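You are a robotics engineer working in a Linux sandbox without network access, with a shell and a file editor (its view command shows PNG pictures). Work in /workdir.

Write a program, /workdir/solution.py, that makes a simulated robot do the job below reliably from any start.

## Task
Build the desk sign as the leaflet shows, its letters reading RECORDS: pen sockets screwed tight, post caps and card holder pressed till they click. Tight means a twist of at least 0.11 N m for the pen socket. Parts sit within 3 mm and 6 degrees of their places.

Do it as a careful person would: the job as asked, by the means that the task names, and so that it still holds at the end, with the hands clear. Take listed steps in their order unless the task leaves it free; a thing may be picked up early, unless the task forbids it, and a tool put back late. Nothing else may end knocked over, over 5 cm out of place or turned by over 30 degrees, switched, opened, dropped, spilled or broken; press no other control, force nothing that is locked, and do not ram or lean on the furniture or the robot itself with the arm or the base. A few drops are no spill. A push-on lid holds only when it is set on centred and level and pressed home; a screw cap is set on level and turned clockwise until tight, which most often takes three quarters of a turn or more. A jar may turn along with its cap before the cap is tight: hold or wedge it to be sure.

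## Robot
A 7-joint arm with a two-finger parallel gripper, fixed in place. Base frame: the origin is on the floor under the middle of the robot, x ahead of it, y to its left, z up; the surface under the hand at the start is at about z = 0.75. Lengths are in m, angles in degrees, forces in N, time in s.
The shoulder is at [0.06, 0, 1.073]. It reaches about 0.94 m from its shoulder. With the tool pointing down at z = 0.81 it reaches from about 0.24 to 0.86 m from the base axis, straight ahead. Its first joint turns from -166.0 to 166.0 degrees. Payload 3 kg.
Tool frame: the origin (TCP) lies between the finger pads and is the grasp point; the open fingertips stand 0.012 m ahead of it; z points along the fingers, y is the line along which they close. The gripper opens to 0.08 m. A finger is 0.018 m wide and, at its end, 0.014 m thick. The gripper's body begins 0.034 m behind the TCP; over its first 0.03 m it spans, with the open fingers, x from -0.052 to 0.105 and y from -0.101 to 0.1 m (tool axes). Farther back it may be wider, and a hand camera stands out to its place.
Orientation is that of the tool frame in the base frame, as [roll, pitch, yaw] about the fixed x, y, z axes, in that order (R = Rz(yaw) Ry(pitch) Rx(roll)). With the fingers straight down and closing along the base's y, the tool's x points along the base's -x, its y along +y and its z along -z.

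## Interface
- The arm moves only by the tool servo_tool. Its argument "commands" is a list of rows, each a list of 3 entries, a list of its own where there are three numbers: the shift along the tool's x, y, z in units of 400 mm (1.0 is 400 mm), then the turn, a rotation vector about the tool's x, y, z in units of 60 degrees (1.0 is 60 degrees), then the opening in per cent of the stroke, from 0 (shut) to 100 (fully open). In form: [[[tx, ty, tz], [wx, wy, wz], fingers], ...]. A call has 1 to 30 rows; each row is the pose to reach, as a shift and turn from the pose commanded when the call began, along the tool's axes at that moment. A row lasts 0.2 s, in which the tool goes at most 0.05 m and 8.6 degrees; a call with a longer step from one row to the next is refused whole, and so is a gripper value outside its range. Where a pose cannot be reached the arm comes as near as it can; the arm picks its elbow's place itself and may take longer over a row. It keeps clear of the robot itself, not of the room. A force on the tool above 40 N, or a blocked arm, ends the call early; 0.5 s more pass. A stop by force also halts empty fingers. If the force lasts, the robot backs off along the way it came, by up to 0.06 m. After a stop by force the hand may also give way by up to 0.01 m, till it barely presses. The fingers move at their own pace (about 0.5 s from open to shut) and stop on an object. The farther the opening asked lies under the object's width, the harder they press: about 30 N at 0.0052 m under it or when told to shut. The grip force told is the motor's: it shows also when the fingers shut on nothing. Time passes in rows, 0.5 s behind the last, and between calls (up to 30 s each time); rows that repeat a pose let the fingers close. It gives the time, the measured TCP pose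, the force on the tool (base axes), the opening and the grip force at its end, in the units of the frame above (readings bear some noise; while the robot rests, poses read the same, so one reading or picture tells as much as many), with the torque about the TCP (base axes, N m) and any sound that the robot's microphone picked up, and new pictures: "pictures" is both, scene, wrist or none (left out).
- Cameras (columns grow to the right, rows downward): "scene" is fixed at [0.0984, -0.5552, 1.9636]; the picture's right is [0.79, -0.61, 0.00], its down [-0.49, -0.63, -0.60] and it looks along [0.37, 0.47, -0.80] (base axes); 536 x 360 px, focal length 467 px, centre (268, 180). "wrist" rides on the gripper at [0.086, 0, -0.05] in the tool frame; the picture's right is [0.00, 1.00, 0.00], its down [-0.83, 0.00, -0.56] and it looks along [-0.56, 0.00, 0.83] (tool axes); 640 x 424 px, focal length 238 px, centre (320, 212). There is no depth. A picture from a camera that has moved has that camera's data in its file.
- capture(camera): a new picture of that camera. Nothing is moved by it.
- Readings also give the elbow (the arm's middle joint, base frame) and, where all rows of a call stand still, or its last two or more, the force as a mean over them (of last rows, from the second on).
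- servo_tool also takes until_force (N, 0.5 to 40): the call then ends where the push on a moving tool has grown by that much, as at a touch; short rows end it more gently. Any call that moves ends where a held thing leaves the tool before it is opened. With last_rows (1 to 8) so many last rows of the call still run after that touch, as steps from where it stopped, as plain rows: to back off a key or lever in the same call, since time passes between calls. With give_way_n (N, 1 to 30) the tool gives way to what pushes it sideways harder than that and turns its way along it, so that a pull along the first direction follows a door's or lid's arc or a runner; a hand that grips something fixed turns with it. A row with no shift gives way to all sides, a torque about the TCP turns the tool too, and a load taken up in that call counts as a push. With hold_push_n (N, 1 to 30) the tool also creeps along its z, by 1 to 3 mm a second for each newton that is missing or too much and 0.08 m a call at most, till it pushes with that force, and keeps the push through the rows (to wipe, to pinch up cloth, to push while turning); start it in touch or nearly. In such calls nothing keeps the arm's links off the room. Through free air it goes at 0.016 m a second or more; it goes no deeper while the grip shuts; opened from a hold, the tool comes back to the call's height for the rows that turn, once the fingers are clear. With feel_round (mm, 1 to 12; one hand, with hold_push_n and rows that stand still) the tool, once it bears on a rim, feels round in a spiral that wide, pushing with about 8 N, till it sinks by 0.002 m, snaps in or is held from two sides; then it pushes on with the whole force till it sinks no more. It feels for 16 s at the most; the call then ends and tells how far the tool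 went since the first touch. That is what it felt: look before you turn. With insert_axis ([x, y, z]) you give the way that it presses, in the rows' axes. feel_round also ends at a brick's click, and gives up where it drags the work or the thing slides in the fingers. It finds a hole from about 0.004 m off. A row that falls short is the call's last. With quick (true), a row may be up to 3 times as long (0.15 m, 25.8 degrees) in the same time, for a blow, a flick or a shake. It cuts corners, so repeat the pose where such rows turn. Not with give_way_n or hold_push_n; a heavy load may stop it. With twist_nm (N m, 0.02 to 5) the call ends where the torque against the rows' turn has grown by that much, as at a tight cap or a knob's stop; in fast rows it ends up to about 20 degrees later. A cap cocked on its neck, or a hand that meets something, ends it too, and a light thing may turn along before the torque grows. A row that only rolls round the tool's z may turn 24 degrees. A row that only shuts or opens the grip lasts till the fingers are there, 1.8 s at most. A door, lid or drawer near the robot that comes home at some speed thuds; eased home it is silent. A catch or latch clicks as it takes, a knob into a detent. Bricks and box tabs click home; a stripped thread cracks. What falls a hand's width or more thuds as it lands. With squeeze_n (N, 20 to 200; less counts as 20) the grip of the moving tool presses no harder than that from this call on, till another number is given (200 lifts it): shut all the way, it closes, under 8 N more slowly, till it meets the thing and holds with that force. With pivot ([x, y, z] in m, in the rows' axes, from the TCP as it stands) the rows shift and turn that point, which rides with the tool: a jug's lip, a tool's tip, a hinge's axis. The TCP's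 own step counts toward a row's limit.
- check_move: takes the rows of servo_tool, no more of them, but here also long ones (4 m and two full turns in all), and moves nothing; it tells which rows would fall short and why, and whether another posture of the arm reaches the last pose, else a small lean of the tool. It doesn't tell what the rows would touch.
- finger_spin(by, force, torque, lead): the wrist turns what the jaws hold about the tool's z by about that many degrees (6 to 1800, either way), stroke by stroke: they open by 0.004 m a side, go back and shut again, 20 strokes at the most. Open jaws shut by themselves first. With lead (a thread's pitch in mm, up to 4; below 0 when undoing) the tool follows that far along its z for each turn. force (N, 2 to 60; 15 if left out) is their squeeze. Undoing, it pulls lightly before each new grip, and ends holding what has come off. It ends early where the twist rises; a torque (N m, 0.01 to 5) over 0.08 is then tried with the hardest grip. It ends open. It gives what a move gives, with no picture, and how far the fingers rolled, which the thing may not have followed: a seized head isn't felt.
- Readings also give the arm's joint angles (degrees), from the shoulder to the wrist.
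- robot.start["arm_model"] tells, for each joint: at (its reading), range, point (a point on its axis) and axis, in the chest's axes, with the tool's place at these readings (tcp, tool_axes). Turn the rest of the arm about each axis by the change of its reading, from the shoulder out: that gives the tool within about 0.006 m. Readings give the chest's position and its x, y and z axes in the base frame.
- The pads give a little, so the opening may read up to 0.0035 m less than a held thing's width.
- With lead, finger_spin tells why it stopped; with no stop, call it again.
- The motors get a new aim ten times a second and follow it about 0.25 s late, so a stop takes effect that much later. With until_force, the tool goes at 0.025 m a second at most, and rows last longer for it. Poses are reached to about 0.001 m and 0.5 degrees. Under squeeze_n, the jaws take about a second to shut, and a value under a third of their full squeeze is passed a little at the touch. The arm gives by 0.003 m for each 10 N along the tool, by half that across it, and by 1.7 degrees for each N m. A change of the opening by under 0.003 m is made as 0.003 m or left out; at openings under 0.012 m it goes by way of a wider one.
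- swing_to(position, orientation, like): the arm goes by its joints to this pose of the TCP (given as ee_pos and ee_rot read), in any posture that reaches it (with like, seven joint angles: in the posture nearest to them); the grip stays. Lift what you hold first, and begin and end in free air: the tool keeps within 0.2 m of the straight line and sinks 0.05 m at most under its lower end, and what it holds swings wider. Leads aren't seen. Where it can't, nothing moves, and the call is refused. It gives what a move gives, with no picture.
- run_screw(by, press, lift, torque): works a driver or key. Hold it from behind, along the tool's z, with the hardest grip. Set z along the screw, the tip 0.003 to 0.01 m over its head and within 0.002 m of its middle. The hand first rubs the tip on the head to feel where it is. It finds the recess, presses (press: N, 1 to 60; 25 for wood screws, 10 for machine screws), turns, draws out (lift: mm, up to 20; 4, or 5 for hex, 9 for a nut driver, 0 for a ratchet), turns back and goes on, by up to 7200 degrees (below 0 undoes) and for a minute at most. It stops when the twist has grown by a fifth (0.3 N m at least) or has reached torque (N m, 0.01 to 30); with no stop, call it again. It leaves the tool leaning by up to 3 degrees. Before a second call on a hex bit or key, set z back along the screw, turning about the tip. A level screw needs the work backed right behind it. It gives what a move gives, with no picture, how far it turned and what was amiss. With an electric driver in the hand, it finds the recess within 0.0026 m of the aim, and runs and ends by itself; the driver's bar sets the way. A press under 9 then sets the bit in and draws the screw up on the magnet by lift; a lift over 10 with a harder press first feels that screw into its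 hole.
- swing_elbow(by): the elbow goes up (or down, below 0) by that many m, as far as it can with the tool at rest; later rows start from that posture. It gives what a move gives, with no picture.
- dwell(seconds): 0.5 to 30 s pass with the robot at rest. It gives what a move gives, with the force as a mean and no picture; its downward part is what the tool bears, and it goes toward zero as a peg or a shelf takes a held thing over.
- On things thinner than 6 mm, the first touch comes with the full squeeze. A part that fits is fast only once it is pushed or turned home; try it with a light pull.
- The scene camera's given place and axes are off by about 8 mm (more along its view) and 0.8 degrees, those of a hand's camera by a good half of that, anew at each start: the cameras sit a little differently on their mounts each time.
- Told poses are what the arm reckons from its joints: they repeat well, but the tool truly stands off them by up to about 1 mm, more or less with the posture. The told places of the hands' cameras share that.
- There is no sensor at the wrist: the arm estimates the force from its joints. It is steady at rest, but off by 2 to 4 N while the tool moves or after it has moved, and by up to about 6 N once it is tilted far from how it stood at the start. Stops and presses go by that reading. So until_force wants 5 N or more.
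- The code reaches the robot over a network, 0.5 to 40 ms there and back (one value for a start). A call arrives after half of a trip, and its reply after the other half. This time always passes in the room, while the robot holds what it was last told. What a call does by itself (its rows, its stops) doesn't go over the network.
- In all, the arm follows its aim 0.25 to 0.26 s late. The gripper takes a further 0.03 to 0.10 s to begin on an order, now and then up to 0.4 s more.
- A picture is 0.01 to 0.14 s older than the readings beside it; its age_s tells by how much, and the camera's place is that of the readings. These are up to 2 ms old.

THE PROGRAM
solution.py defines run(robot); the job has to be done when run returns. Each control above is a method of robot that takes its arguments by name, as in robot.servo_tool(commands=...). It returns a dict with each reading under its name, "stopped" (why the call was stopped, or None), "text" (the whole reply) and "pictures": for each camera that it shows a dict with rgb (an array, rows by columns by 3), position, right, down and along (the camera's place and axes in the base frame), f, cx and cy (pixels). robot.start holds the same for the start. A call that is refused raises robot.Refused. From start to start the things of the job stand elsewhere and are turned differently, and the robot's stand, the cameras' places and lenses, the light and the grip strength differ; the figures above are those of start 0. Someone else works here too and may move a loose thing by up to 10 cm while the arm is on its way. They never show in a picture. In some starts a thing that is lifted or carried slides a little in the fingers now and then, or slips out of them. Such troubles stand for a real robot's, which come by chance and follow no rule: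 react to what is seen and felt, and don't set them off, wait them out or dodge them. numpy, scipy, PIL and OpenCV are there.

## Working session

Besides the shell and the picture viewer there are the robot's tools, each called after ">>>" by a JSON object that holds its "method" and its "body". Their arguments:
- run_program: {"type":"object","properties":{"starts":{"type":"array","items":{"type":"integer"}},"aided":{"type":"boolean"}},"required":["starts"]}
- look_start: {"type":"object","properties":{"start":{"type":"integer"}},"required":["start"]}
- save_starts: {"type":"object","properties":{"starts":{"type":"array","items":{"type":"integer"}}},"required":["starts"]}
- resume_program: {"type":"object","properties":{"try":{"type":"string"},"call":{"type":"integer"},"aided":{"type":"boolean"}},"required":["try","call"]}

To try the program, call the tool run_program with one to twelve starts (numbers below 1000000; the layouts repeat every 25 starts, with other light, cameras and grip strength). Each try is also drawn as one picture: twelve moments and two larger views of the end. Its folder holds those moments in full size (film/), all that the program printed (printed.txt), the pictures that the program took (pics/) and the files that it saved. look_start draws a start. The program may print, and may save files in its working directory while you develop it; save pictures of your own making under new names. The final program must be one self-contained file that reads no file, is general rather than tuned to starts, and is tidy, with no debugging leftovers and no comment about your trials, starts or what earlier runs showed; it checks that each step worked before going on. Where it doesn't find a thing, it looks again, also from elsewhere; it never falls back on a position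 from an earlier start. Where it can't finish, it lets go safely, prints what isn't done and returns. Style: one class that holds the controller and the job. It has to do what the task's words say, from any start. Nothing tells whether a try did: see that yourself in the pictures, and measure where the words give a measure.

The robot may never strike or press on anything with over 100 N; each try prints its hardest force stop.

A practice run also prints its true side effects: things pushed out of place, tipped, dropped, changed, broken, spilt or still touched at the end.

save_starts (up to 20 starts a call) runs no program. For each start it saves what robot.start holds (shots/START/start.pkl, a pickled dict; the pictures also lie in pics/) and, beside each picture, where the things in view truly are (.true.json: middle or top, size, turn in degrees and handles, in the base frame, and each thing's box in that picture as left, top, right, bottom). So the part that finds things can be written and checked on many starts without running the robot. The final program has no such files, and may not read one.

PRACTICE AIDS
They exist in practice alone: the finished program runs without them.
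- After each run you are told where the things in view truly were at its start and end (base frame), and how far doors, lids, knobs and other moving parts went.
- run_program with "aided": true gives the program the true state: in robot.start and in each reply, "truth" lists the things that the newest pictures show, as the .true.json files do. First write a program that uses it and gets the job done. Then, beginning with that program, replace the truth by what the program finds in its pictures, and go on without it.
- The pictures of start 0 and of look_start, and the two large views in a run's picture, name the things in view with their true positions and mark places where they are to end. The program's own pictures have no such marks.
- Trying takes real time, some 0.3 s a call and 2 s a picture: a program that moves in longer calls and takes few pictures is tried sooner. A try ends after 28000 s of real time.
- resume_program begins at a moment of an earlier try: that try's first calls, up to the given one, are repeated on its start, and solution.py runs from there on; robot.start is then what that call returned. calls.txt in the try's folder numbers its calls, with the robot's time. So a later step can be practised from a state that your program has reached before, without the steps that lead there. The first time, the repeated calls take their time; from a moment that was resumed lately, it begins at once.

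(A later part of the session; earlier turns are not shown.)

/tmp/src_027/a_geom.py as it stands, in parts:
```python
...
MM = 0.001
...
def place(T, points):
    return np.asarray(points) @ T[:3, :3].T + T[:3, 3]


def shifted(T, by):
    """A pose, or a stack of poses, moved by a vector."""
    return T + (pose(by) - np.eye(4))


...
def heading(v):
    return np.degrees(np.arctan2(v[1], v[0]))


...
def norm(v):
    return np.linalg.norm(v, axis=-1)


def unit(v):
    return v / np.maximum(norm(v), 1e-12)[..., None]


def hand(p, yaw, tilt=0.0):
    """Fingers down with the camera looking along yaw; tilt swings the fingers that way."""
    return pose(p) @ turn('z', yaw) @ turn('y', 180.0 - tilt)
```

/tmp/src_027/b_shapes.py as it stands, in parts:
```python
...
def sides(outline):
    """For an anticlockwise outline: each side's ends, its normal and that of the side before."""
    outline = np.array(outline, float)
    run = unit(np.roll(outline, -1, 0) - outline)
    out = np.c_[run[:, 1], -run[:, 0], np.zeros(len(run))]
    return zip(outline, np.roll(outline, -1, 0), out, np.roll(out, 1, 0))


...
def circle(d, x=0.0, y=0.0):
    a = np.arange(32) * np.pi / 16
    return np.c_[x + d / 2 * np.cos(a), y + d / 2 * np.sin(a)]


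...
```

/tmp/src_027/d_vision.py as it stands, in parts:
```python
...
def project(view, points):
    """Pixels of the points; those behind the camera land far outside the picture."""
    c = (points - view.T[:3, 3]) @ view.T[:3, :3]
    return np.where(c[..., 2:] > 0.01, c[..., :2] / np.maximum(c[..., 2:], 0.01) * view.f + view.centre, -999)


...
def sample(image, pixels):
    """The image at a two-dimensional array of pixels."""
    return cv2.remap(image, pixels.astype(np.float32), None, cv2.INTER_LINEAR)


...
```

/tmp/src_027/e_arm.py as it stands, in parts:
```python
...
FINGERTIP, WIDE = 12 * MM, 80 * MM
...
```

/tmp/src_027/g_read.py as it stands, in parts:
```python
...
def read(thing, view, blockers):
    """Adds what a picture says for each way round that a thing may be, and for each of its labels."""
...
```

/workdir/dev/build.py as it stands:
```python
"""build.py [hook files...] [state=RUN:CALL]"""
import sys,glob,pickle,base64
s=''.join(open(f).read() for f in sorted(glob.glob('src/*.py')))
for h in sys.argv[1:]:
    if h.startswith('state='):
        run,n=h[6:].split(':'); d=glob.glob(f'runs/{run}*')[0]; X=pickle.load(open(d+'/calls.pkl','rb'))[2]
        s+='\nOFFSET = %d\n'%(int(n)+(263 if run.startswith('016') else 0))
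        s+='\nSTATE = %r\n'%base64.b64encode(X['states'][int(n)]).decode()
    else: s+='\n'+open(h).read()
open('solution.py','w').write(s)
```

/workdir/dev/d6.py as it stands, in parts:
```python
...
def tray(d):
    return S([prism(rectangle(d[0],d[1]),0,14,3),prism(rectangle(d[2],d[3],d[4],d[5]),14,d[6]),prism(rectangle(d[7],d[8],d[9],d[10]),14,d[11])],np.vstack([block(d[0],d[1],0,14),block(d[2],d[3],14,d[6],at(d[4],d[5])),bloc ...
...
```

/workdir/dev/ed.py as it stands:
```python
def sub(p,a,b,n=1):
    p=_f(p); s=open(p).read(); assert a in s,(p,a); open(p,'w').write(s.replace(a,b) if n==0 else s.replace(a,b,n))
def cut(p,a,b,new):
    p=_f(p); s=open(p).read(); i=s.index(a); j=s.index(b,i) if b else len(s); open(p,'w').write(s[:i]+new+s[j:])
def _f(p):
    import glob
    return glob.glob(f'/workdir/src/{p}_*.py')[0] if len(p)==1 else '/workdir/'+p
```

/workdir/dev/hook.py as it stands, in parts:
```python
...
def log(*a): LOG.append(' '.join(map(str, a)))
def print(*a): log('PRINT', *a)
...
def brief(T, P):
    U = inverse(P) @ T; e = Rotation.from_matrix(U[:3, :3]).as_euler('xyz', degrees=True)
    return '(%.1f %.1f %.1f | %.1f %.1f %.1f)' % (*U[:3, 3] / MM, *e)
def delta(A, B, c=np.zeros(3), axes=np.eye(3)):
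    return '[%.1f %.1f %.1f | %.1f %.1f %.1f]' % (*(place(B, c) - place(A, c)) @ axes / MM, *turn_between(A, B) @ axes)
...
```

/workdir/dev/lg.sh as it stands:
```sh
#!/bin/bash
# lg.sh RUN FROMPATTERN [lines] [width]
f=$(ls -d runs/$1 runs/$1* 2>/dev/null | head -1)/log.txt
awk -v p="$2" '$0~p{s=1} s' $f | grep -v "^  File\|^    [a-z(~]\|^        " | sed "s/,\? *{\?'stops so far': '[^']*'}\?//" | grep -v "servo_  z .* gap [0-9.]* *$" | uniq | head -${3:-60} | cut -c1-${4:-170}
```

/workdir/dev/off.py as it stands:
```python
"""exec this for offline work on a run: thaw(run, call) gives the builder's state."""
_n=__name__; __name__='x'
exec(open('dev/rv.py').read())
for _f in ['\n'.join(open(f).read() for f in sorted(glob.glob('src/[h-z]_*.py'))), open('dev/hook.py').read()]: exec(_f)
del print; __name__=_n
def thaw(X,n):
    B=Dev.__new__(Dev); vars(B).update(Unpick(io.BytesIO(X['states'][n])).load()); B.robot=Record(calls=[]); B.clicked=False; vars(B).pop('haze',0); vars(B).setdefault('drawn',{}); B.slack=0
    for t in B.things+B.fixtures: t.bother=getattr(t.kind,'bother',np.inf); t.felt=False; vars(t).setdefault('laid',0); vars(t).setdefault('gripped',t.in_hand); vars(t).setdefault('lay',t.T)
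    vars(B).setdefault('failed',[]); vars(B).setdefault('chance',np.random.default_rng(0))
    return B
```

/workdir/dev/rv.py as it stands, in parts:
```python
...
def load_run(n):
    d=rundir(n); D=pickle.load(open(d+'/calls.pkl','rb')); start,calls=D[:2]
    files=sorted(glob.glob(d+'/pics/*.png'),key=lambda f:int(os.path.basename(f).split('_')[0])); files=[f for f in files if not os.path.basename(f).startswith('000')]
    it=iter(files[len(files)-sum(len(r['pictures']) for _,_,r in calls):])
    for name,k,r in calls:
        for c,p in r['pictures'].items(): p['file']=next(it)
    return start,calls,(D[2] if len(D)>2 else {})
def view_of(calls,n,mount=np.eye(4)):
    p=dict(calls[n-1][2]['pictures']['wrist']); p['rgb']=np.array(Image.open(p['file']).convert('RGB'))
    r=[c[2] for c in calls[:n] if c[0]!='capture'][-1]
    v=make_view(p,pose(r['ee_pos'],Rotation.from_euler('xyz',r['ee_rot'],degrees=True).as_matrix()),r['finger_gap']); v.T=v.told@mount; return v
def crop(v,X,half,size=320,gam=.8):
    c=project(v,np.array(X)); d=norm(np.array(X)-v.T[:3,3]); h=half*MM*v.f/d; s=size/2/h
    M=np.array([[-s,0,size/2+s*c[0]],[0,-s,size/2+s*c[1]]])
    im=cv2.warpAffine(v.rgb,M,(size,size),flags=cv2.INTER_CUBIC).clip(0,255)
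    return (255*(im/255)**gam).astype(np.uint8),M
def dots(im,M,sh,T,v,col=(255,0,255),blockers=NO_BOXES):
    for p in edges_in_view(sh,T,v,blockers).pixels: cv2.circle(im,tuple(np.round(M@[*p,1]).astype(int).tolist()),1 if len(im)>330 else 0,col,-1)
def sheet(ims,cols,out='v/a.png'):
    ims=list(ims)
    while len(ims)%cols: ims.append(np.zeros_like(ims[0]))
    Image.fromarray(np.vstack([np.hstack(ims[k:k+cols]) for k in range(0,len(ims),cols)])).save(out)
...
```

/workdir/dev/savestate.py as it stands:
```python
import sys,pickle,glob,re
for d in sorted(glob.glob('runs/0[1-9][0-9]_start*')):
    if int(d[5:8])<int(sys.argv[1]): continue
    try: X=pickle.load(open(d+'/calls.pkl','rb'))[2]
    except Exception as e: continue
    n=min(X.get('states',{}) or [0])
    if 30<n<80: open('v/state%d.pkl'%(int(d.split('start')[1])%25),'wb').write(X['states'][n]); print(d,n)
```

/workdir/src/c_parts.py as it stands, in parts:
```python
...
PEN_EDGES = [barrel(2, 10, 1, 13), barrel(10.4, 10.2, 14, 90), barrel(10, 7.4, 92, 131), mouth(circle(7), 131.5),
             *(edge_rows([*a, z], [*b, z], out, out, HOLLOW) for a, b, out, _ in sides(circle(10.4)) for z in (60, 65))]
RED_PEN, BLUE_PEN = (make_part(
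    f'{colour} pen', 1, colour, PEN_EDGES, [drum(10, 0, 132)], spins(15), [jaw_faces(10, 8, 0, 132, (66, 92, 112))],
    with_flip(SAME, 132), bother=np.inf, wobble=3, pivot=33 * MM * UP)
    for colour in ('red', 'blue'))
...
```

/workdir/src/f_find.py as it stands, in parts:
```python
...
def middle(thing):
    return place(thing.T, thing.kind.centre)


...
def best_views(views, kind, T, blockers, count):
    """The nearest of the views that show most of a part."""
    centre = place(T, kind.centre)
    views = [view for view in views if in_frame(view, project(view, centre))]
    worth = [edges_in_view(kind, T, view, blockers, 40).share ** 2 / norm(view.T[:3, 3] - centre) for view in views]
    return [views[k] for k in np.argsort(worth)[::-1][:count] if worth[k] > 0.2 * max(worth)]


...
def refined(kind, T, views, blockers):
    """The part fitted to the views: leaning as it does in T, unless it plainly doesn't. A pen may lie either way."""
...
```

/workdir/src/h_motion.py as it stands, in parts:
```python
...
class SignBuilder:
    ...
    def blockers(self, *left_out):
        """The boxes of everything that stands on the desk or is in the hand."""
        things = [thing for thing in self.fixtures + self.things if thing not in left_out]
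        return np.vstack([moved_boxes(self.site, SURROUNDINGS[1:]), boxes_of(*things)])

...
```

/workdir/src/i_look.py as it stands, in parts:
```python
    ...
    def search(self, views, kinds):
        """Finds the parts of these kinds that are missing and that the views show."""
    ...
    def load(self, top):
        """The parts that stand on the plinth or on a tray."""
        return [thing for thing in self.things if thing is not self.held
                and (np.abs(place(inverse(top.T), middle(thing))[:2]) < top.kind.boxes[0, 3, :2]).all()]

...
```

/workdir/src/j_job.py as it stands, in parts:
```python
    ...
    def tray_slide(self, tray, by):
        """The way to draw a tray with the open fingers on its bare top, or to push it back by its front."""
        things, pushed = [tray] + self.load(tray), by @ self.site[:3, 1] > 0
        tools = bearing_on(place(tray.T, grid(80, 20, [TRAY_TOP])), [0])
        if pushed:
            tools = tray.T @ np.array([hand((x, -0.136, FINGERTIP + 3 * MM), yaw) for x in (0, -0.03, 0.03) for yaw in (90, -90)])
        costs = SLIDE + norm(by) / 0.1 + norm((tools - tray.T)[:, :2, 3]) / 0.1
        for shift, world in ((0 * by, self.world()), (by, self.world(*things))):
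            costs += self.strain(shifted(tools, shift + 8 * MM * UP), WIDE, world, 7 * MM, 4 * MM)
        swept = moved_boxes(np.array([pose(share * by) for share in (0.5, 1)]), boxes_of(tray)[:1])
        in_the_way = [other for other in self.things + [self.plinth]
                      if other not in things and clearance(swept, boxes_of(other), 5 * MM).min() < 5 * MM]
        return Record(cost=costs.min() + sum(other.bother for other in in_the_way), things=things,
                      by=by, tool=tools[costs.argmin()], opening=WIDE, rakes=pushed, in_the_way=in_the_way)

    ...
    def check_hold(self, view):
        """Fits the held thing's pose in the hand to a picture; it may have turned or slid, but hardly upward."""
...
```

View /workdir/v/a.png

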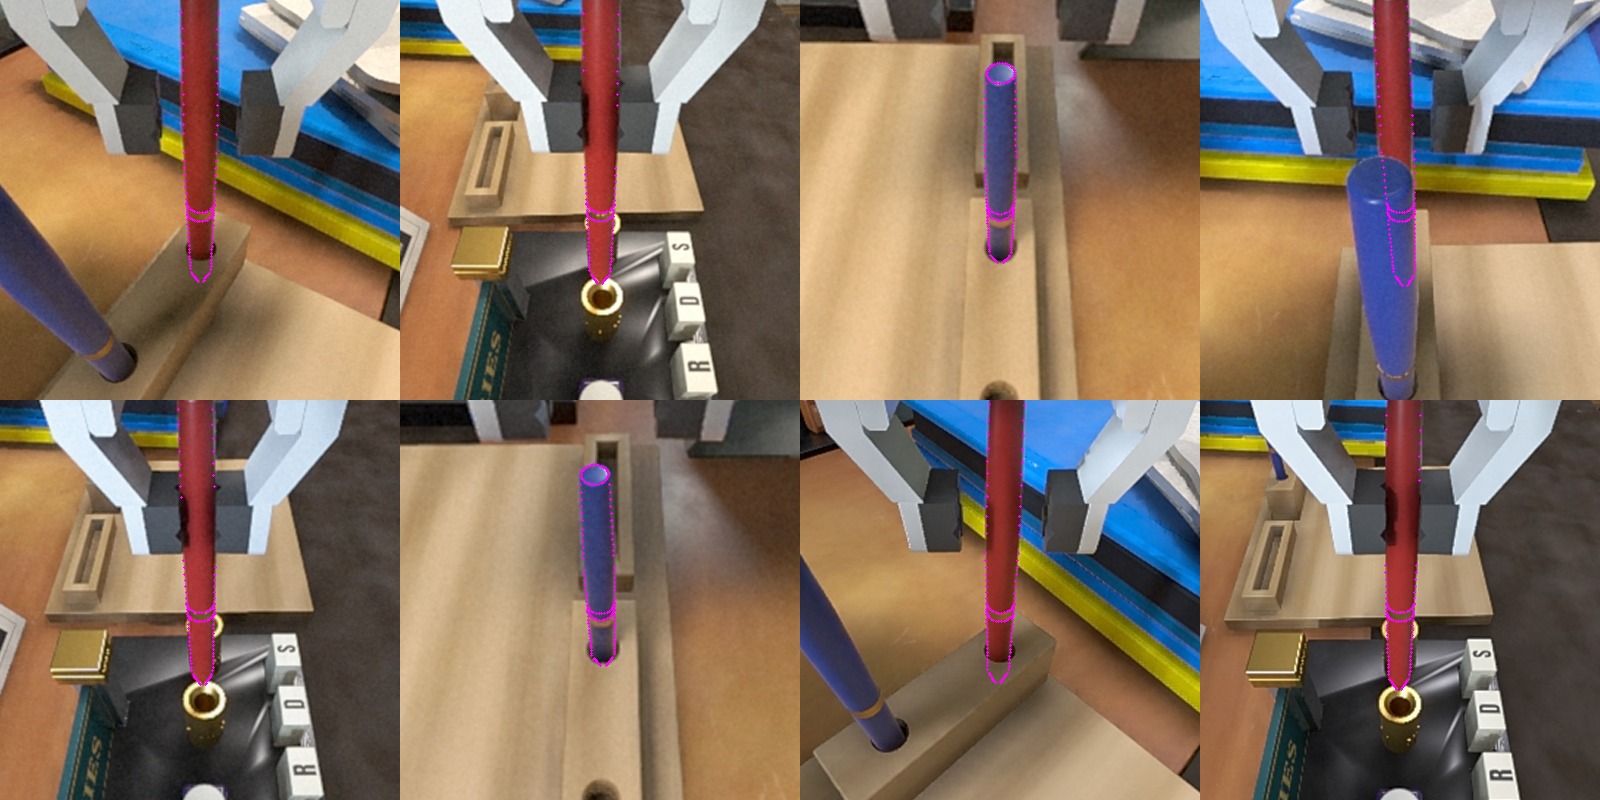

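```bash
cd /workdir; python - <<'EOF'
import json
for l in (22,7,14):
    for t in json.load(open(f'shots/{l}/pics/000_scene.true.json'))['things']:
        if 'pen' in t['name'] and 'socket' not in t['name']: print(l,{k:v for k,v in t.items() if k!='box'})
EOF
cat > dev/t34.py <<'EOF'
exec(open('dev/off.py').read())
rows=[]
for r in sys.argv[1:]:
    start,calls,X=load_run(r); n0=min(X['states']); B=thaw(X,n0)
    views=[view_of(calls,n,B.mount) for n in range(16,n0+1) if calls[n-1][0]=='capture' and 'wrist' in calls[n-1][2]['pictures']]
    for t in B.things:
        if t.kind in (RED_PEN,BLUE_PEN):
            T=t.T; vs=[v for v in best_views(views,t.kind,T,B.blockers(t),8)]; vs.sort(key=lambda v:abs(unit(v.T[:3,3]-middle(t))[2]))
            for v in vs[:2]:
                side=unit(np.cross(T[:3,2],v.T[:3,3]-T[:3,3])); z,u=np.meshgrid(np.arange(-20,150,.2),np.arange(-8,8,.2)); fr=np.cross(side,T[:3,2])
                P=T[:3,3]+z[...,None]*MM*T[:3,2]+u[...,None]*MM*side+np.sqrt(np.maximum(25-u*u,0))[...,None]*MM*fr
                im=sample(v.rgb,project(v,P)).astype(np.uint8).copy()
                for k in range(0,141,10): cv2.line(im,(5*(k+20),0),(5*(k+20),8 if k!=60 else 20),(255,255,0))
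                rows.append(im)
cv2.imwrite('v/a.png',np.vstack(rows[:12])[...,::-1])
EOF
OMP_NUM_THREADS=1 python dev/t34.py 027_start47 027_start57 027_start64
```

```text
22 {'name': 'red desk pen', 'centre': [0.684, -0.413, 0.834], 'size': [0.011, 0.011, 0.132], 'yaw': -90.0, 'tilt': 2, 'foot_top_z': [0.768, 0.9]}
22 {'name': 'blue desk pen', 'centre': [0.685, -0.353, 0.834], 'size': [0.011, 0.011, 0.132], 'yaw': -90.0, 'tilt': 2, 'foot_top_z': [0.768, 0.9]}
7 {'name': 'red desk pen', 'centre': [0.684, -0.413, 0.834], 'size': [0.011, 0.011, 0.132], 'yaw': -90.0, 'tilt': 2, 'foot_top_z': [0.768, 0.9]}
7 {'name': 'blue desk pen', 'centre': [0.685, -0.353, 0.834], 'size': [0.011, 0.011, 0.132], 'yaw': -90.0, 'tilt': 2, 'foot_top_z': [0.768, 0.9]}
14 {'name': 'red desk pen', 'centre': [0.734, -0.413, 0.834], 'size': [0.011, 0.011, 0.132], 'yaw': -90.0, 'tilt': 2, 'foot_top_z': [0.768, 0.9]}
14 {'name': 'blue desk pen', 'centre': [0.735, -0.353, 0.834], 'size': [0.011, 0.011, 0.132], 'yaw': -90.0, 'tilt': 2, 'foot_top_z': [0.768, 0.9]}
```

View /workdir/v/a.png

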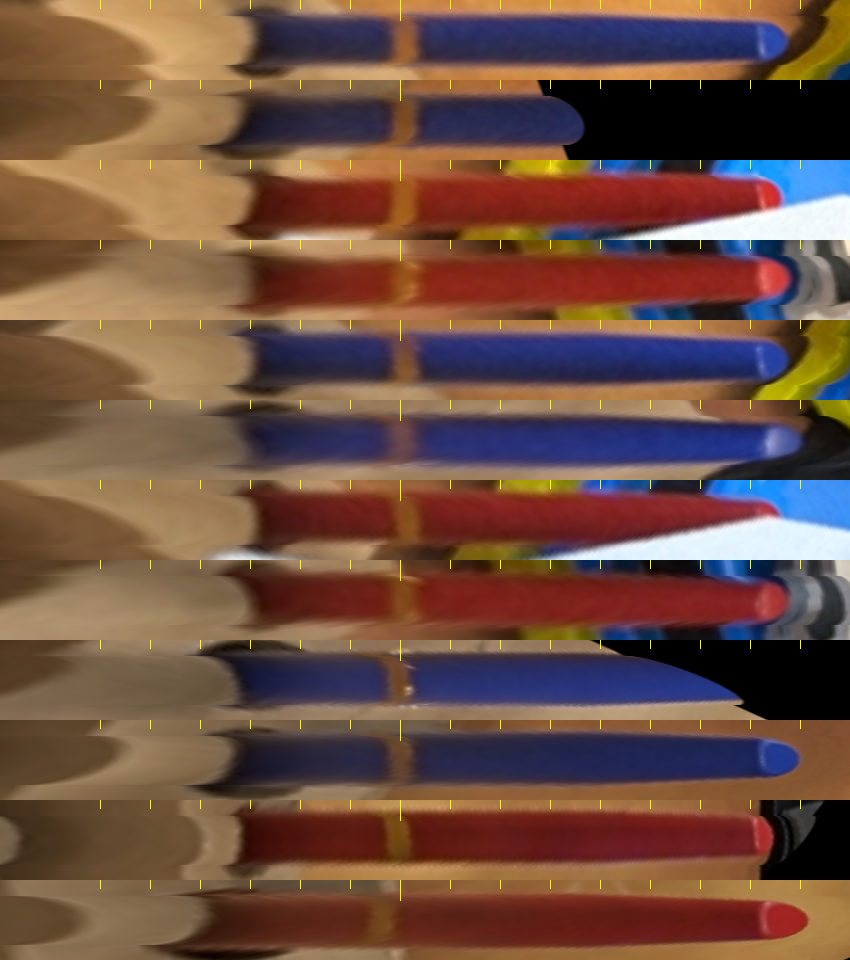

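```bash
cd /workdir; python - <<'EOF'
exec(open('dev/ed.py').read())
sub('c',"for a, b, out, _ in sides(circle(10.4)) for z in (60, 65))]","for a, b, out, _ in list(sides(circle(10.6)))[::2] for z in (58.5, 63))]")
EOF
cat > dev/t35.py <<'EOF'
exec(open('dev/off.py').read())
start,calls,X=load_run('027_start68')
for n in (701,718,734,750):
    B=thaw(X,max(k for k in X['states'] if k<n)); B.things=[t for t in B.things if t.kind is not RED_PEN]; B.lost=[]
    views=[view_of(calls,c,B.mount) for c in range(n-6,n+1) if calls[c-1][0]=='capture']
    for v in views: v.gains=B.gains
    B.search(views,[RED_PEN]); t=B.things[-1]; print(n,t.kind.name,'%.2f'%t.score,brief(t.T,B.site), end=' ')
    F=t.T@RED_PEN.ways[1]; u=refined(RED_PEN,shifted(F,8*MM*F[:3,2]),views,B.blockers(t)); print('from flipped','%.2f'%u.score,brief(u.T,B.site))
EOF
cat > dev/t36.py <<'EOF'
"""t36.py RUN...: the hold checks again, from the snapshots before bring_over"""
exec(open('dev/off.py').read())
for r in sys.argv[1:]:
    start,calls,X=load_run(r); ks=sorted(X['states']); out=[]; cnt=0; prev=None
    holds={int(l.split()[1][1:]):l.split(None,2)[2].strip() for l in open(f'runs/{r}/log.txt') if l.startswith('   hold')}
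    overs=[int(l.split()[1][1:]) for l in open(f'runs/{r}/log.txt') if l.startswith('  OVER')]
    for k in overs:
        n=min((h for h in holds if h>k),default=None)
        if n is None or k not in X['states']: continue
        B=thaw(X,k); t=B.held
        if not t or n-k>12: continue
        v=view_of(calls,n,B.mount); v.gains=B.gains; B.tool=v.tool; t.T=T=B.tool@t.in_hand; SignBuilder.check_hold(B,v); cnt+=1
        d=norm(place(t.T,t.kind.centre)-place(T,t.kind.centre))/MM; old=np.array(holds[n].split('[')[1].replace('|','').replace(']','').split(),float)
        if d>2.5 or norm(old[:3])>2.5 or t.score<.5: print(r,n,t.kind.name,'old',holds[n],'new %.2f'%t.score,delta(T,t.T,t.kind.centre,B.tool[:3,:3]),flush=True)
    print(r,cnt,'checked')
EOF
export OMP_NUM_THREADS=1; (python dev/t35.py; python dev/t36.py 027_start47 027_start48 027_start49 027_start51 027_start57 ) > /tmp/a.txt 2>&1 &  python dev/t36.py 027_start64 027_start66 027_start67 027_start68 027_start69 027_start85 > /tmp/b.txt 2>&1; wait; cat /tmp/a.txt /tmp/b.txt | cut -c1-200
```

```text
701 red pen 0.77 (-483.4 -205.7 4.9 | 90.0 0.0 120.7) from flipped 0.74 (-484.4 -206.0 4.9 | 90.0 0.0 120.2)
718 red pen 0.71 (-484.7 -205.4 4.9 | 90.0 0.0 120.2) from flipped 0.71 (-484.7 -205.5 4.9 | 90.0 0.0 120.3)
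734 red pen 0.74 (-490.9 -194.9 4.9 | 90.0 0.0 120.2) from flipped 0.73 (-490.7 -194.9 4.9 | 90.0 0.0 120.3)
750 red pen 0.75 (-490.3 -194.4 4.9 | 90.0 0.0 120.2) from flipped 0.75 (-490.3 -194.5 4.9 | 90.0 0.0 120.3)
027_start47 568 blue pen old 0.88 [3.8 0.0 -5.9 | 0.2 1.5 -0.0] new 0.65 [1.2 0.0 0.1 | -0.0 4.3 -0.0]
027_start47 22 checked
027_start48 474 clip pot old 0.71 [-1.6 -0.1 7.4 | -0.2 3.5 -0.1] new 0.71 [-1.6 -0.1 7.4 | -0.2 3.5 -0.1]
027_start48 13 checked
027_start49 1 checked
027_start51 273 name plate old 0.73 [2.3 0.2 5.1 | -0.3 3.8 -0.2] new 0.73 [2.3 0.2 5.1 | -0.3 3.8 -0.2]
027_start51 285 name plate old 0.41 [0.3 -0.1 1.1 | -0.1 -2.1 0.1] new 0.54 [2.8 0.2 5.0 | -0.3 -0.1 -0.1]
027_start51 297 name plate old 0.56 [2.6 0.2 4.8 | 0.2 -2.4 -0.2] new 0.56 [2.6 0.2 4.8 | 0.2 -2.4 -0.2]
027_start51 311 name plate old 0.62 [1.6 0.1 2.7 | -0.1 0.2 -0.1] new 0.62 [1.6 0.1 2.7 | -0.1 0.2 -0.1]
027_start51 320 name plate old 0.70 [0.6 -0.1 -5.3 | -0.0 -9.5 0.2] new 0.54 [0.6 0.1 2.3 | 0.0 1.5 -0.0]
027_start51 49 checked
027_start57 609 blue pen old 0.77 [4.8 -0.1 -1.3 | -0.1 -1.1 0.0] new 0.56 [0.7 0.1 -1.3 | -0.1 -2.6 0.0]
027_start57 20 checked
027_start64 198 post old 0.77 [-0.0 0.3 -4.8 | -0.5 2.9 -0.0] new 0.66 [0.0 0.3 0.3 | -0.4 0.9 -0.3]
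027_start64 22 checked
027_start66 15 checked
027_start67 431 inkpot old 0.78 [3.2 -0.4 12.9 | 0.4 1.9 -0.3] new 0.78 [3.2 -0.4 12.9 | 0.4 1.9 -0.3]
027_start67 548 letter old 0.98 [-0.8 -0.0 3.5 | 0.1 -1.5 0.1] new 0.98 [-0.8 -0.0 3.5 | 0.1 -1.5 0.1]
027_start67 20 checked
027_start68 650 red pen old 0.77 [5.6 0.1 -7.3 | -0.2 -0.6 0.0] new 0.64 [-0.2 0.1 0.7 | -0.1 1.0 0.0]
027_start68 763 red pen old 0.87 [0.1 0.1 1.2 | 0.0 1.0 -0.0] new 0.78 [4.2 -0.2 4.6 | -0.1 3.6 0.2]
027_start68 772 red pen old 0.77 [1.2 -0.6 3.4 | 0.8 1.5 -1.4] new 0.66 [5.2 -0.6 1.3 | 0.2 13.2 -0.5]
027_start68 24 checked
027_start69 247 post old 0.81 [-2.2 0.1 -13.6 | -0.1 0.8 -0.0] new 0.61 [0.2 -0.1 0.7 | 0.2 1.3 0.0]
027_start69 318 post old 0.81 [-2.1 0.1 -14.2 | -0.2 1.7 -0.0] new 0.66 [0.0 0.1 -0.0 | 0.3 -0.7 -0.1]
027_start69 12 checked
027_start85 623 red pen old 0.86 [2.4 -0.1 3.7 | 0.1 0.2 -0.0] new 0.86 [2.9 -0.1 6.1 | 0.1 4.4 -0.0]
027_start85 658 blue pen old 0.79 [1.5 0.0 2.1 | 0.1 -0.5 0.0] new 0.64 [-1.3 0.0 -0.5 | 0.1 1.8 0.0]
027_start85 658 blue pen old 0.79 [1.5 0.0 2.1 | 0.1 -0.5 0.0] new 0.64 [-1.3 0.0 -0.5 | 0.1 1.8 0.0]
027_start85 658 blue pen old 0.79 [1.5 0.0 2.1 | 0.1 -0.5 0.0] new 0.64 [-1.3 0.0 -0.5 | 0.1 1.8 0.0]
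027_start85 658 blue pen old 0.79 [1.5 0.0 2.1 | 0.1 -0.5 0.0] new 0.64 [-1.3 0.0 -0.5 | 0.1 1.8 0.0]
027_start85 658 blue pen old 0.79 [1.5 0.0 2.1 | 0.1 -0.5 0.0] new 0.64 [-1.3 0.0 -0.5 | 0.1 1.8 0.0]
027_start85 658 blue pen old 0.79 [1.5 0.0 2.1 | 0.1 -0.5 0.0] new 0.64 [-1.3 0.0 -0.5 | 0.1 1.8 0.0]
027_start85 25 checked
```

```bash
cd /workdir; cat > dev/t37.py <<'EOF'
"""t37.py RUN:OVER:CALL...: a hold check drawn"""
exec(open('dev/off.py').read()); ims=[]
for a in sys.argv[1:]:
    r,n=a.split(':'); n=int(n); start,calls,X=load_run(r); k=max(k for k in X['states'] if k<n and thaw(X,k).held)
    B=thaw(X,k); t=B.held; v=view_of(calls,n,B.mount); v.gains=B.gains; B.tool=v.tool; t.T=T=B.tool@t.in_hand; SignBuilder.check_hold(B,v)
    for U in (T,t.T): im,M=crop(v,place(t.T,t.kind.centre),90,400); dots(im,M,t.kind,U,v); ims.append(im)
sheet(ims,4)
EOF
python dev/t37.py 027_start68:763 027_start68:772 027_start85:623 027_start47:568; dev/lg.sh 027_start68 "TAKE #750" 32 150
```

```text
  TAKE #750 red pen None (-481.8 -190.1 7.1 | 91.2 0.0 120.5) tool (-419.6 -153.5 16.0 | -180.0 -31.2 -149.5) open 16 cost 15.6 home cpu 177
   refit #753 red pen 0.67 (-483.0 -191.1 7.1 | 88.8 0.0 120.3) [-1.1 -1.2 2.8 | 1.2 -2.1 -0.2] [0. 0.]
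     #755 servo_ until_for=9 z 19.0 F [-0.2, -0.4, 2.5] gap 23.7  
   refit #756 red pen 0.73 (-485.7 -192.0 7.1 | 89.1 -0.0 120.2) [-2.6 -0.9 -0.3 | -0.1 0.3 -0.1] [0. 0.]
  OVER #759
     #762 servo_ until_for=9 z 158.5 F [-1.3, 3.2, 1.9] gap 9.2  
   hold #763 0.87 [0.1 0.1 1.2 | 0.0 1.0 -0.0]
   follow #763 plinth 0.58 [0.2 1.0 -0.0 | 0.0 0.0 0.1]
   refit #763 pen socket 0.44 (79.2 -5.7 24.0 | 0.0 -0.0 -0.7) [0.6 -0.2 0.0 | -0.0 -0.0 -0.0] [ 6.4 -8.7]
   seat [0.3 -0.2 0.0 | 0.0 0.0 0.0]
     #766 servo_ until_for=7 z 116.2 F [1.0, 1.9, 3.1] gap 9.2 row 25: touch 
     #767 servo_ hold_push=10 feel_roun=2.5 z 114.2 F [1.9, 0.3, 8.1] gap 9.2  {'the tool went since the first touch': [-0.0024, -0.0007, -0.0021]}
     #768 servo_ until_for=7 z 114.3 F [1.2, 1.3, 2.9] gap 9.2 row 3: touch 
  OVER #769
     #770 servo_ until_for=9 z 159.4 F [-0.5, 2.6, 3.0] gap 9.2  
   hold #772 0.77 [1.2 -0.6 3.4 | 0.8 1.5 -1.4]
   follow #772 plinth 0.61 [-0.6 0.5 -0.0 | 0.0 0.0 0.3]
   refit #772 pen socket 0.53 (79.2 -5.5 24.0 | 0.0 -0.0 -0.4) [0.6 -0.6 0.0 | -0.0 -0.0 -0.0] [ 6.8 -8.9]
   seat [0.9 -0.8 0.0 | 0.0 0.0 0.0]
     #773 servo_ until_for=9 z 161.4 F [-1.8, 2.2, 2.4] gap 9.2  
   hold #776 0.89 [-0.4 0.1 0.0 | 0.1 0.8 -0.1]
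   follow #776 plinth 0.63 [0.2 -0.1 -0.0 | 0.0 0.0 0.0]
   refit #776 pen socket 0.56 (79.6 -5.7 24.0 | 0.0 -0.0 -0.3) [0.2 -0.2 0.0 | -0.0 -0.0 -0.0] [ 7.  -9.1]
   seat [1.0 -1.0 0.0 | 0.0 0.0 0.0]
     #779 servo_ until_for=7 z 113.7 F [0.3, 3.3, 1.7] gap 9.2 row 27: touch 
   inserted #779 [0.5 -0.0 1.0 | -0.4 -0.1 -0.1]
   follow #782 plinth 0.63 [-0.1 -0.0 -0.0 | 0.0 -0.0 -0.3]
   refit #782 red pen 0.79 (81.4 -7.1 38.0 | -1.2 -2.1 -0.6) [0.7 -0.6 -0.1 | -1.3 -2.1 0.0] [0. 0.]
   misfit 0.40
STEP #782 19 blue pen  
  TAKE #782 blue pen None (365.0 11.4 18.0 | 0.0 -1.5 4.6) tool (362.3 11.2 122.0 | -180.0 -1.5 4.6) open 16 cost 0.7 home cpu 179
   refit #785 blue pen 0.85 (363.5 9.2 18.0 | -6.1 1.1 4.5) [0.9 5.1 -0.4 | -6.3 2.1 -0.1] [0. 0.]
```

View /workdir/v/a.png

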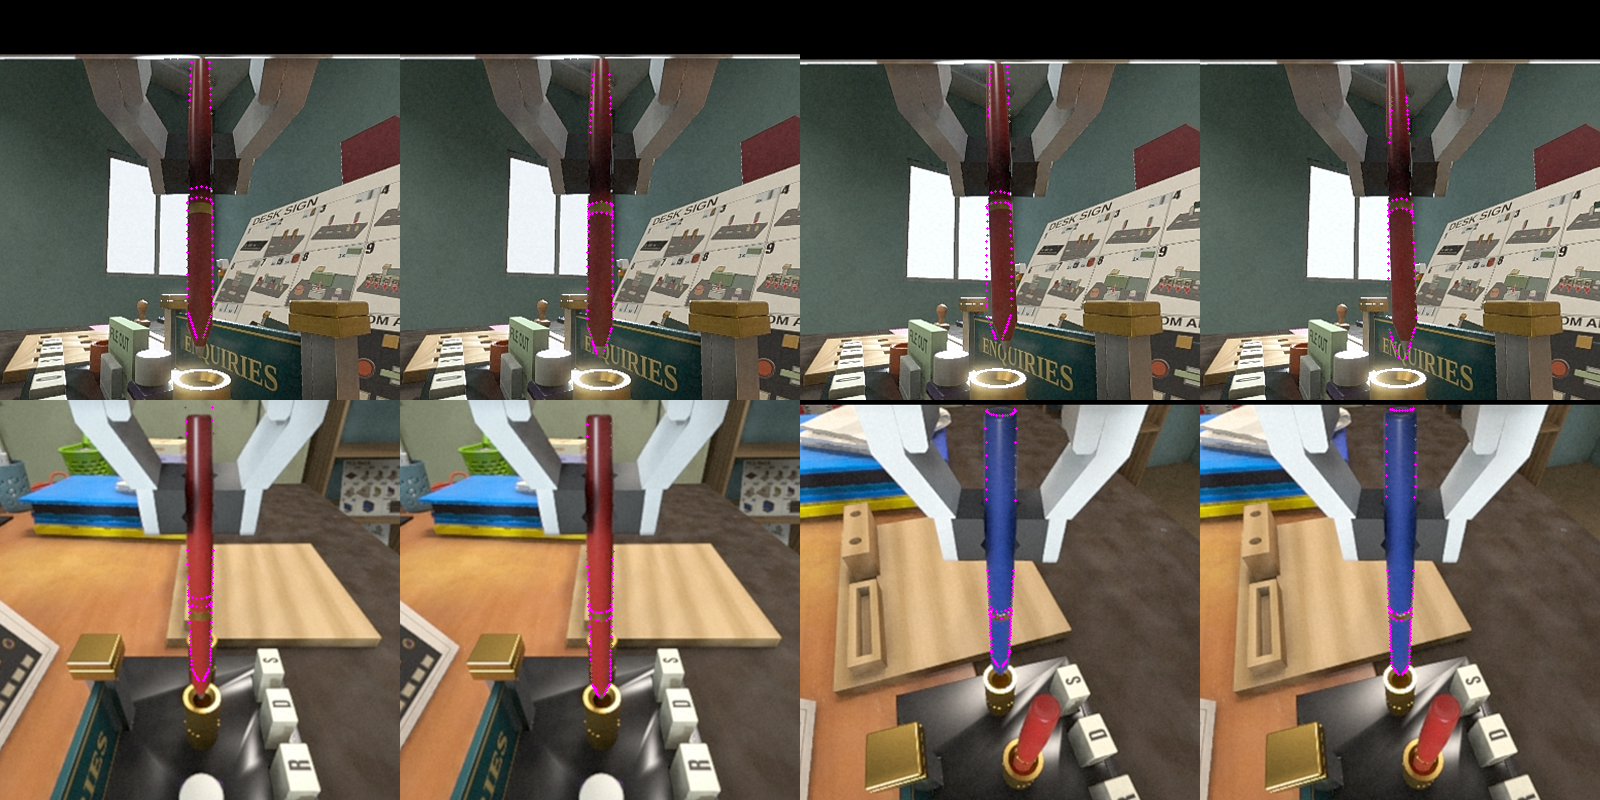

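```bash
cd /workdir; export OMP_NUM_THREADS=1; python dev/savestate.py 027_start47 027_start49 027_start69 2>&1 | tail -3; python dev/build.py dev/hook.py; (python dev/smoke.py 0 2 3 4 5 6 24 > /tmp/a.txt 2>&1 &  python dev/smoke.py 8 9 11 13 15 20 19 > /tmp/b.txt 2>&1; wait); cat /tmp/a.txt /tmp/b.txt | cut -c1-500
```

```text
    if int(d[5:8])<int(sys.argv[1]): continue
                   ~~~^^^^^^^^^^^^^
ValueError: invalid literal for int() with base 10: '027_start47'
0 26 takes 5 slides, 757 s moving, cpu 41: the sign is built
2 24 takes 3 slides, 685 s moving, cpu 36: the sign is built
3 24 takes 0 slides, 646 s moving, cpu 24: the sign is built
4 27 takes 0 slides, 700 s moving, cpu 53: the sign is built
5 27 takes 3 slides, 737 s moving, cpu 26: the sign is built
6 25 takes 0 slides, 655 s moving, cpu 13: the sign is built
24 26 takes 2 slides, 746 s moving, cpu 37: the sign is built
8 26 takes 2 slides, 710 s moving, cpu 22: the sign is built
9 26 takes 4 slides, 738 s moving, cpu 58: the sign is built
11 24 takes 1 slides, 654 s moving, cpu 19: a tray cannot be pushed back; a tray cannot be pushed back; the sign is built
13 26 takes 3 slides, 735 s moving, cpu 42: the sign is built
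15 24 takes 4 slides, 715 s moving, cpu 35: the sign is built
20 24 takes 2 slides, 675 s moving, cpu 22: the sign is built
19 27 takes 3 slides, 757 s moving, cpu 44: the sign is built
```

```bash
cd /workdir; export OMP_NUM_THREADS=1; grep "SLIDE" /tmp/smoke11.txt; python - <<'EOF'
exec(open('dev/ed.py').read())
sub('j',"""            tools = tray.T @ np.array([hand((x, -0.136, FINGERTIP + 3 * MM), yaw) for x in (0, -0.03, 0.03) for yaw in (90, -90)])
""","""            tools = np.array([tray.T @ hand((x, -0.138, FINGERTIP + 4 * MM), yaw, tilt)
                              for x in (0, -0.03, 0.03) for yaw in (90, -90) for tilt in (0, -15, 15)])
""")
EOF
python dev/savestate.py 27 | tail -3; python dev/smoke.py 11;  grep "SLIDE" /tmp/smoke11.txt; python - <<'EOF'
exec(open('dev/off.py').read())
B=thaw({'states':{0:open(f'v/state11.pkl','rb').read()}},0); print(B.site[:3,3], heading(B.site[:3,0]))
EOF
```

```text
  SLIDE #43 tray (325.0 14.4 -0.0 | 0.0 -0.0 0.0) by [  -0. -170.   -0.] tool (365.0 14.5 26.0 | 180.0 -0.0 -90.1) cost 28.5
runs/027_start68 57
runs/027_start69 49
runs/027_start85 49
11 24 takes 2 slides, 675 s moving, cpu 19: the sign is built
  SLIDE #43 tray (325.0 14.4 -0.0 | 0.0 -0.0 0.0) by [  -0. -170.   -0.] tool (365.0 14.5 26.0 | 180.0 -0.0 -90.1) cost 28.5
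  SLIDE #337 tray (325.0 -155.6 -0.0 | 0.0 -0.0 0.0) by [  0. 170.  -0.] tool (325.1 -293.6 16.0 | -180.0 -15.0 -90.0) cost 8.1
[0.58588403 0.01027888 0.75      ] -89.94018073379523
```

```bash
cd /workdir; python dev/build.py dev/hook.py
```

```text
(no output)
```

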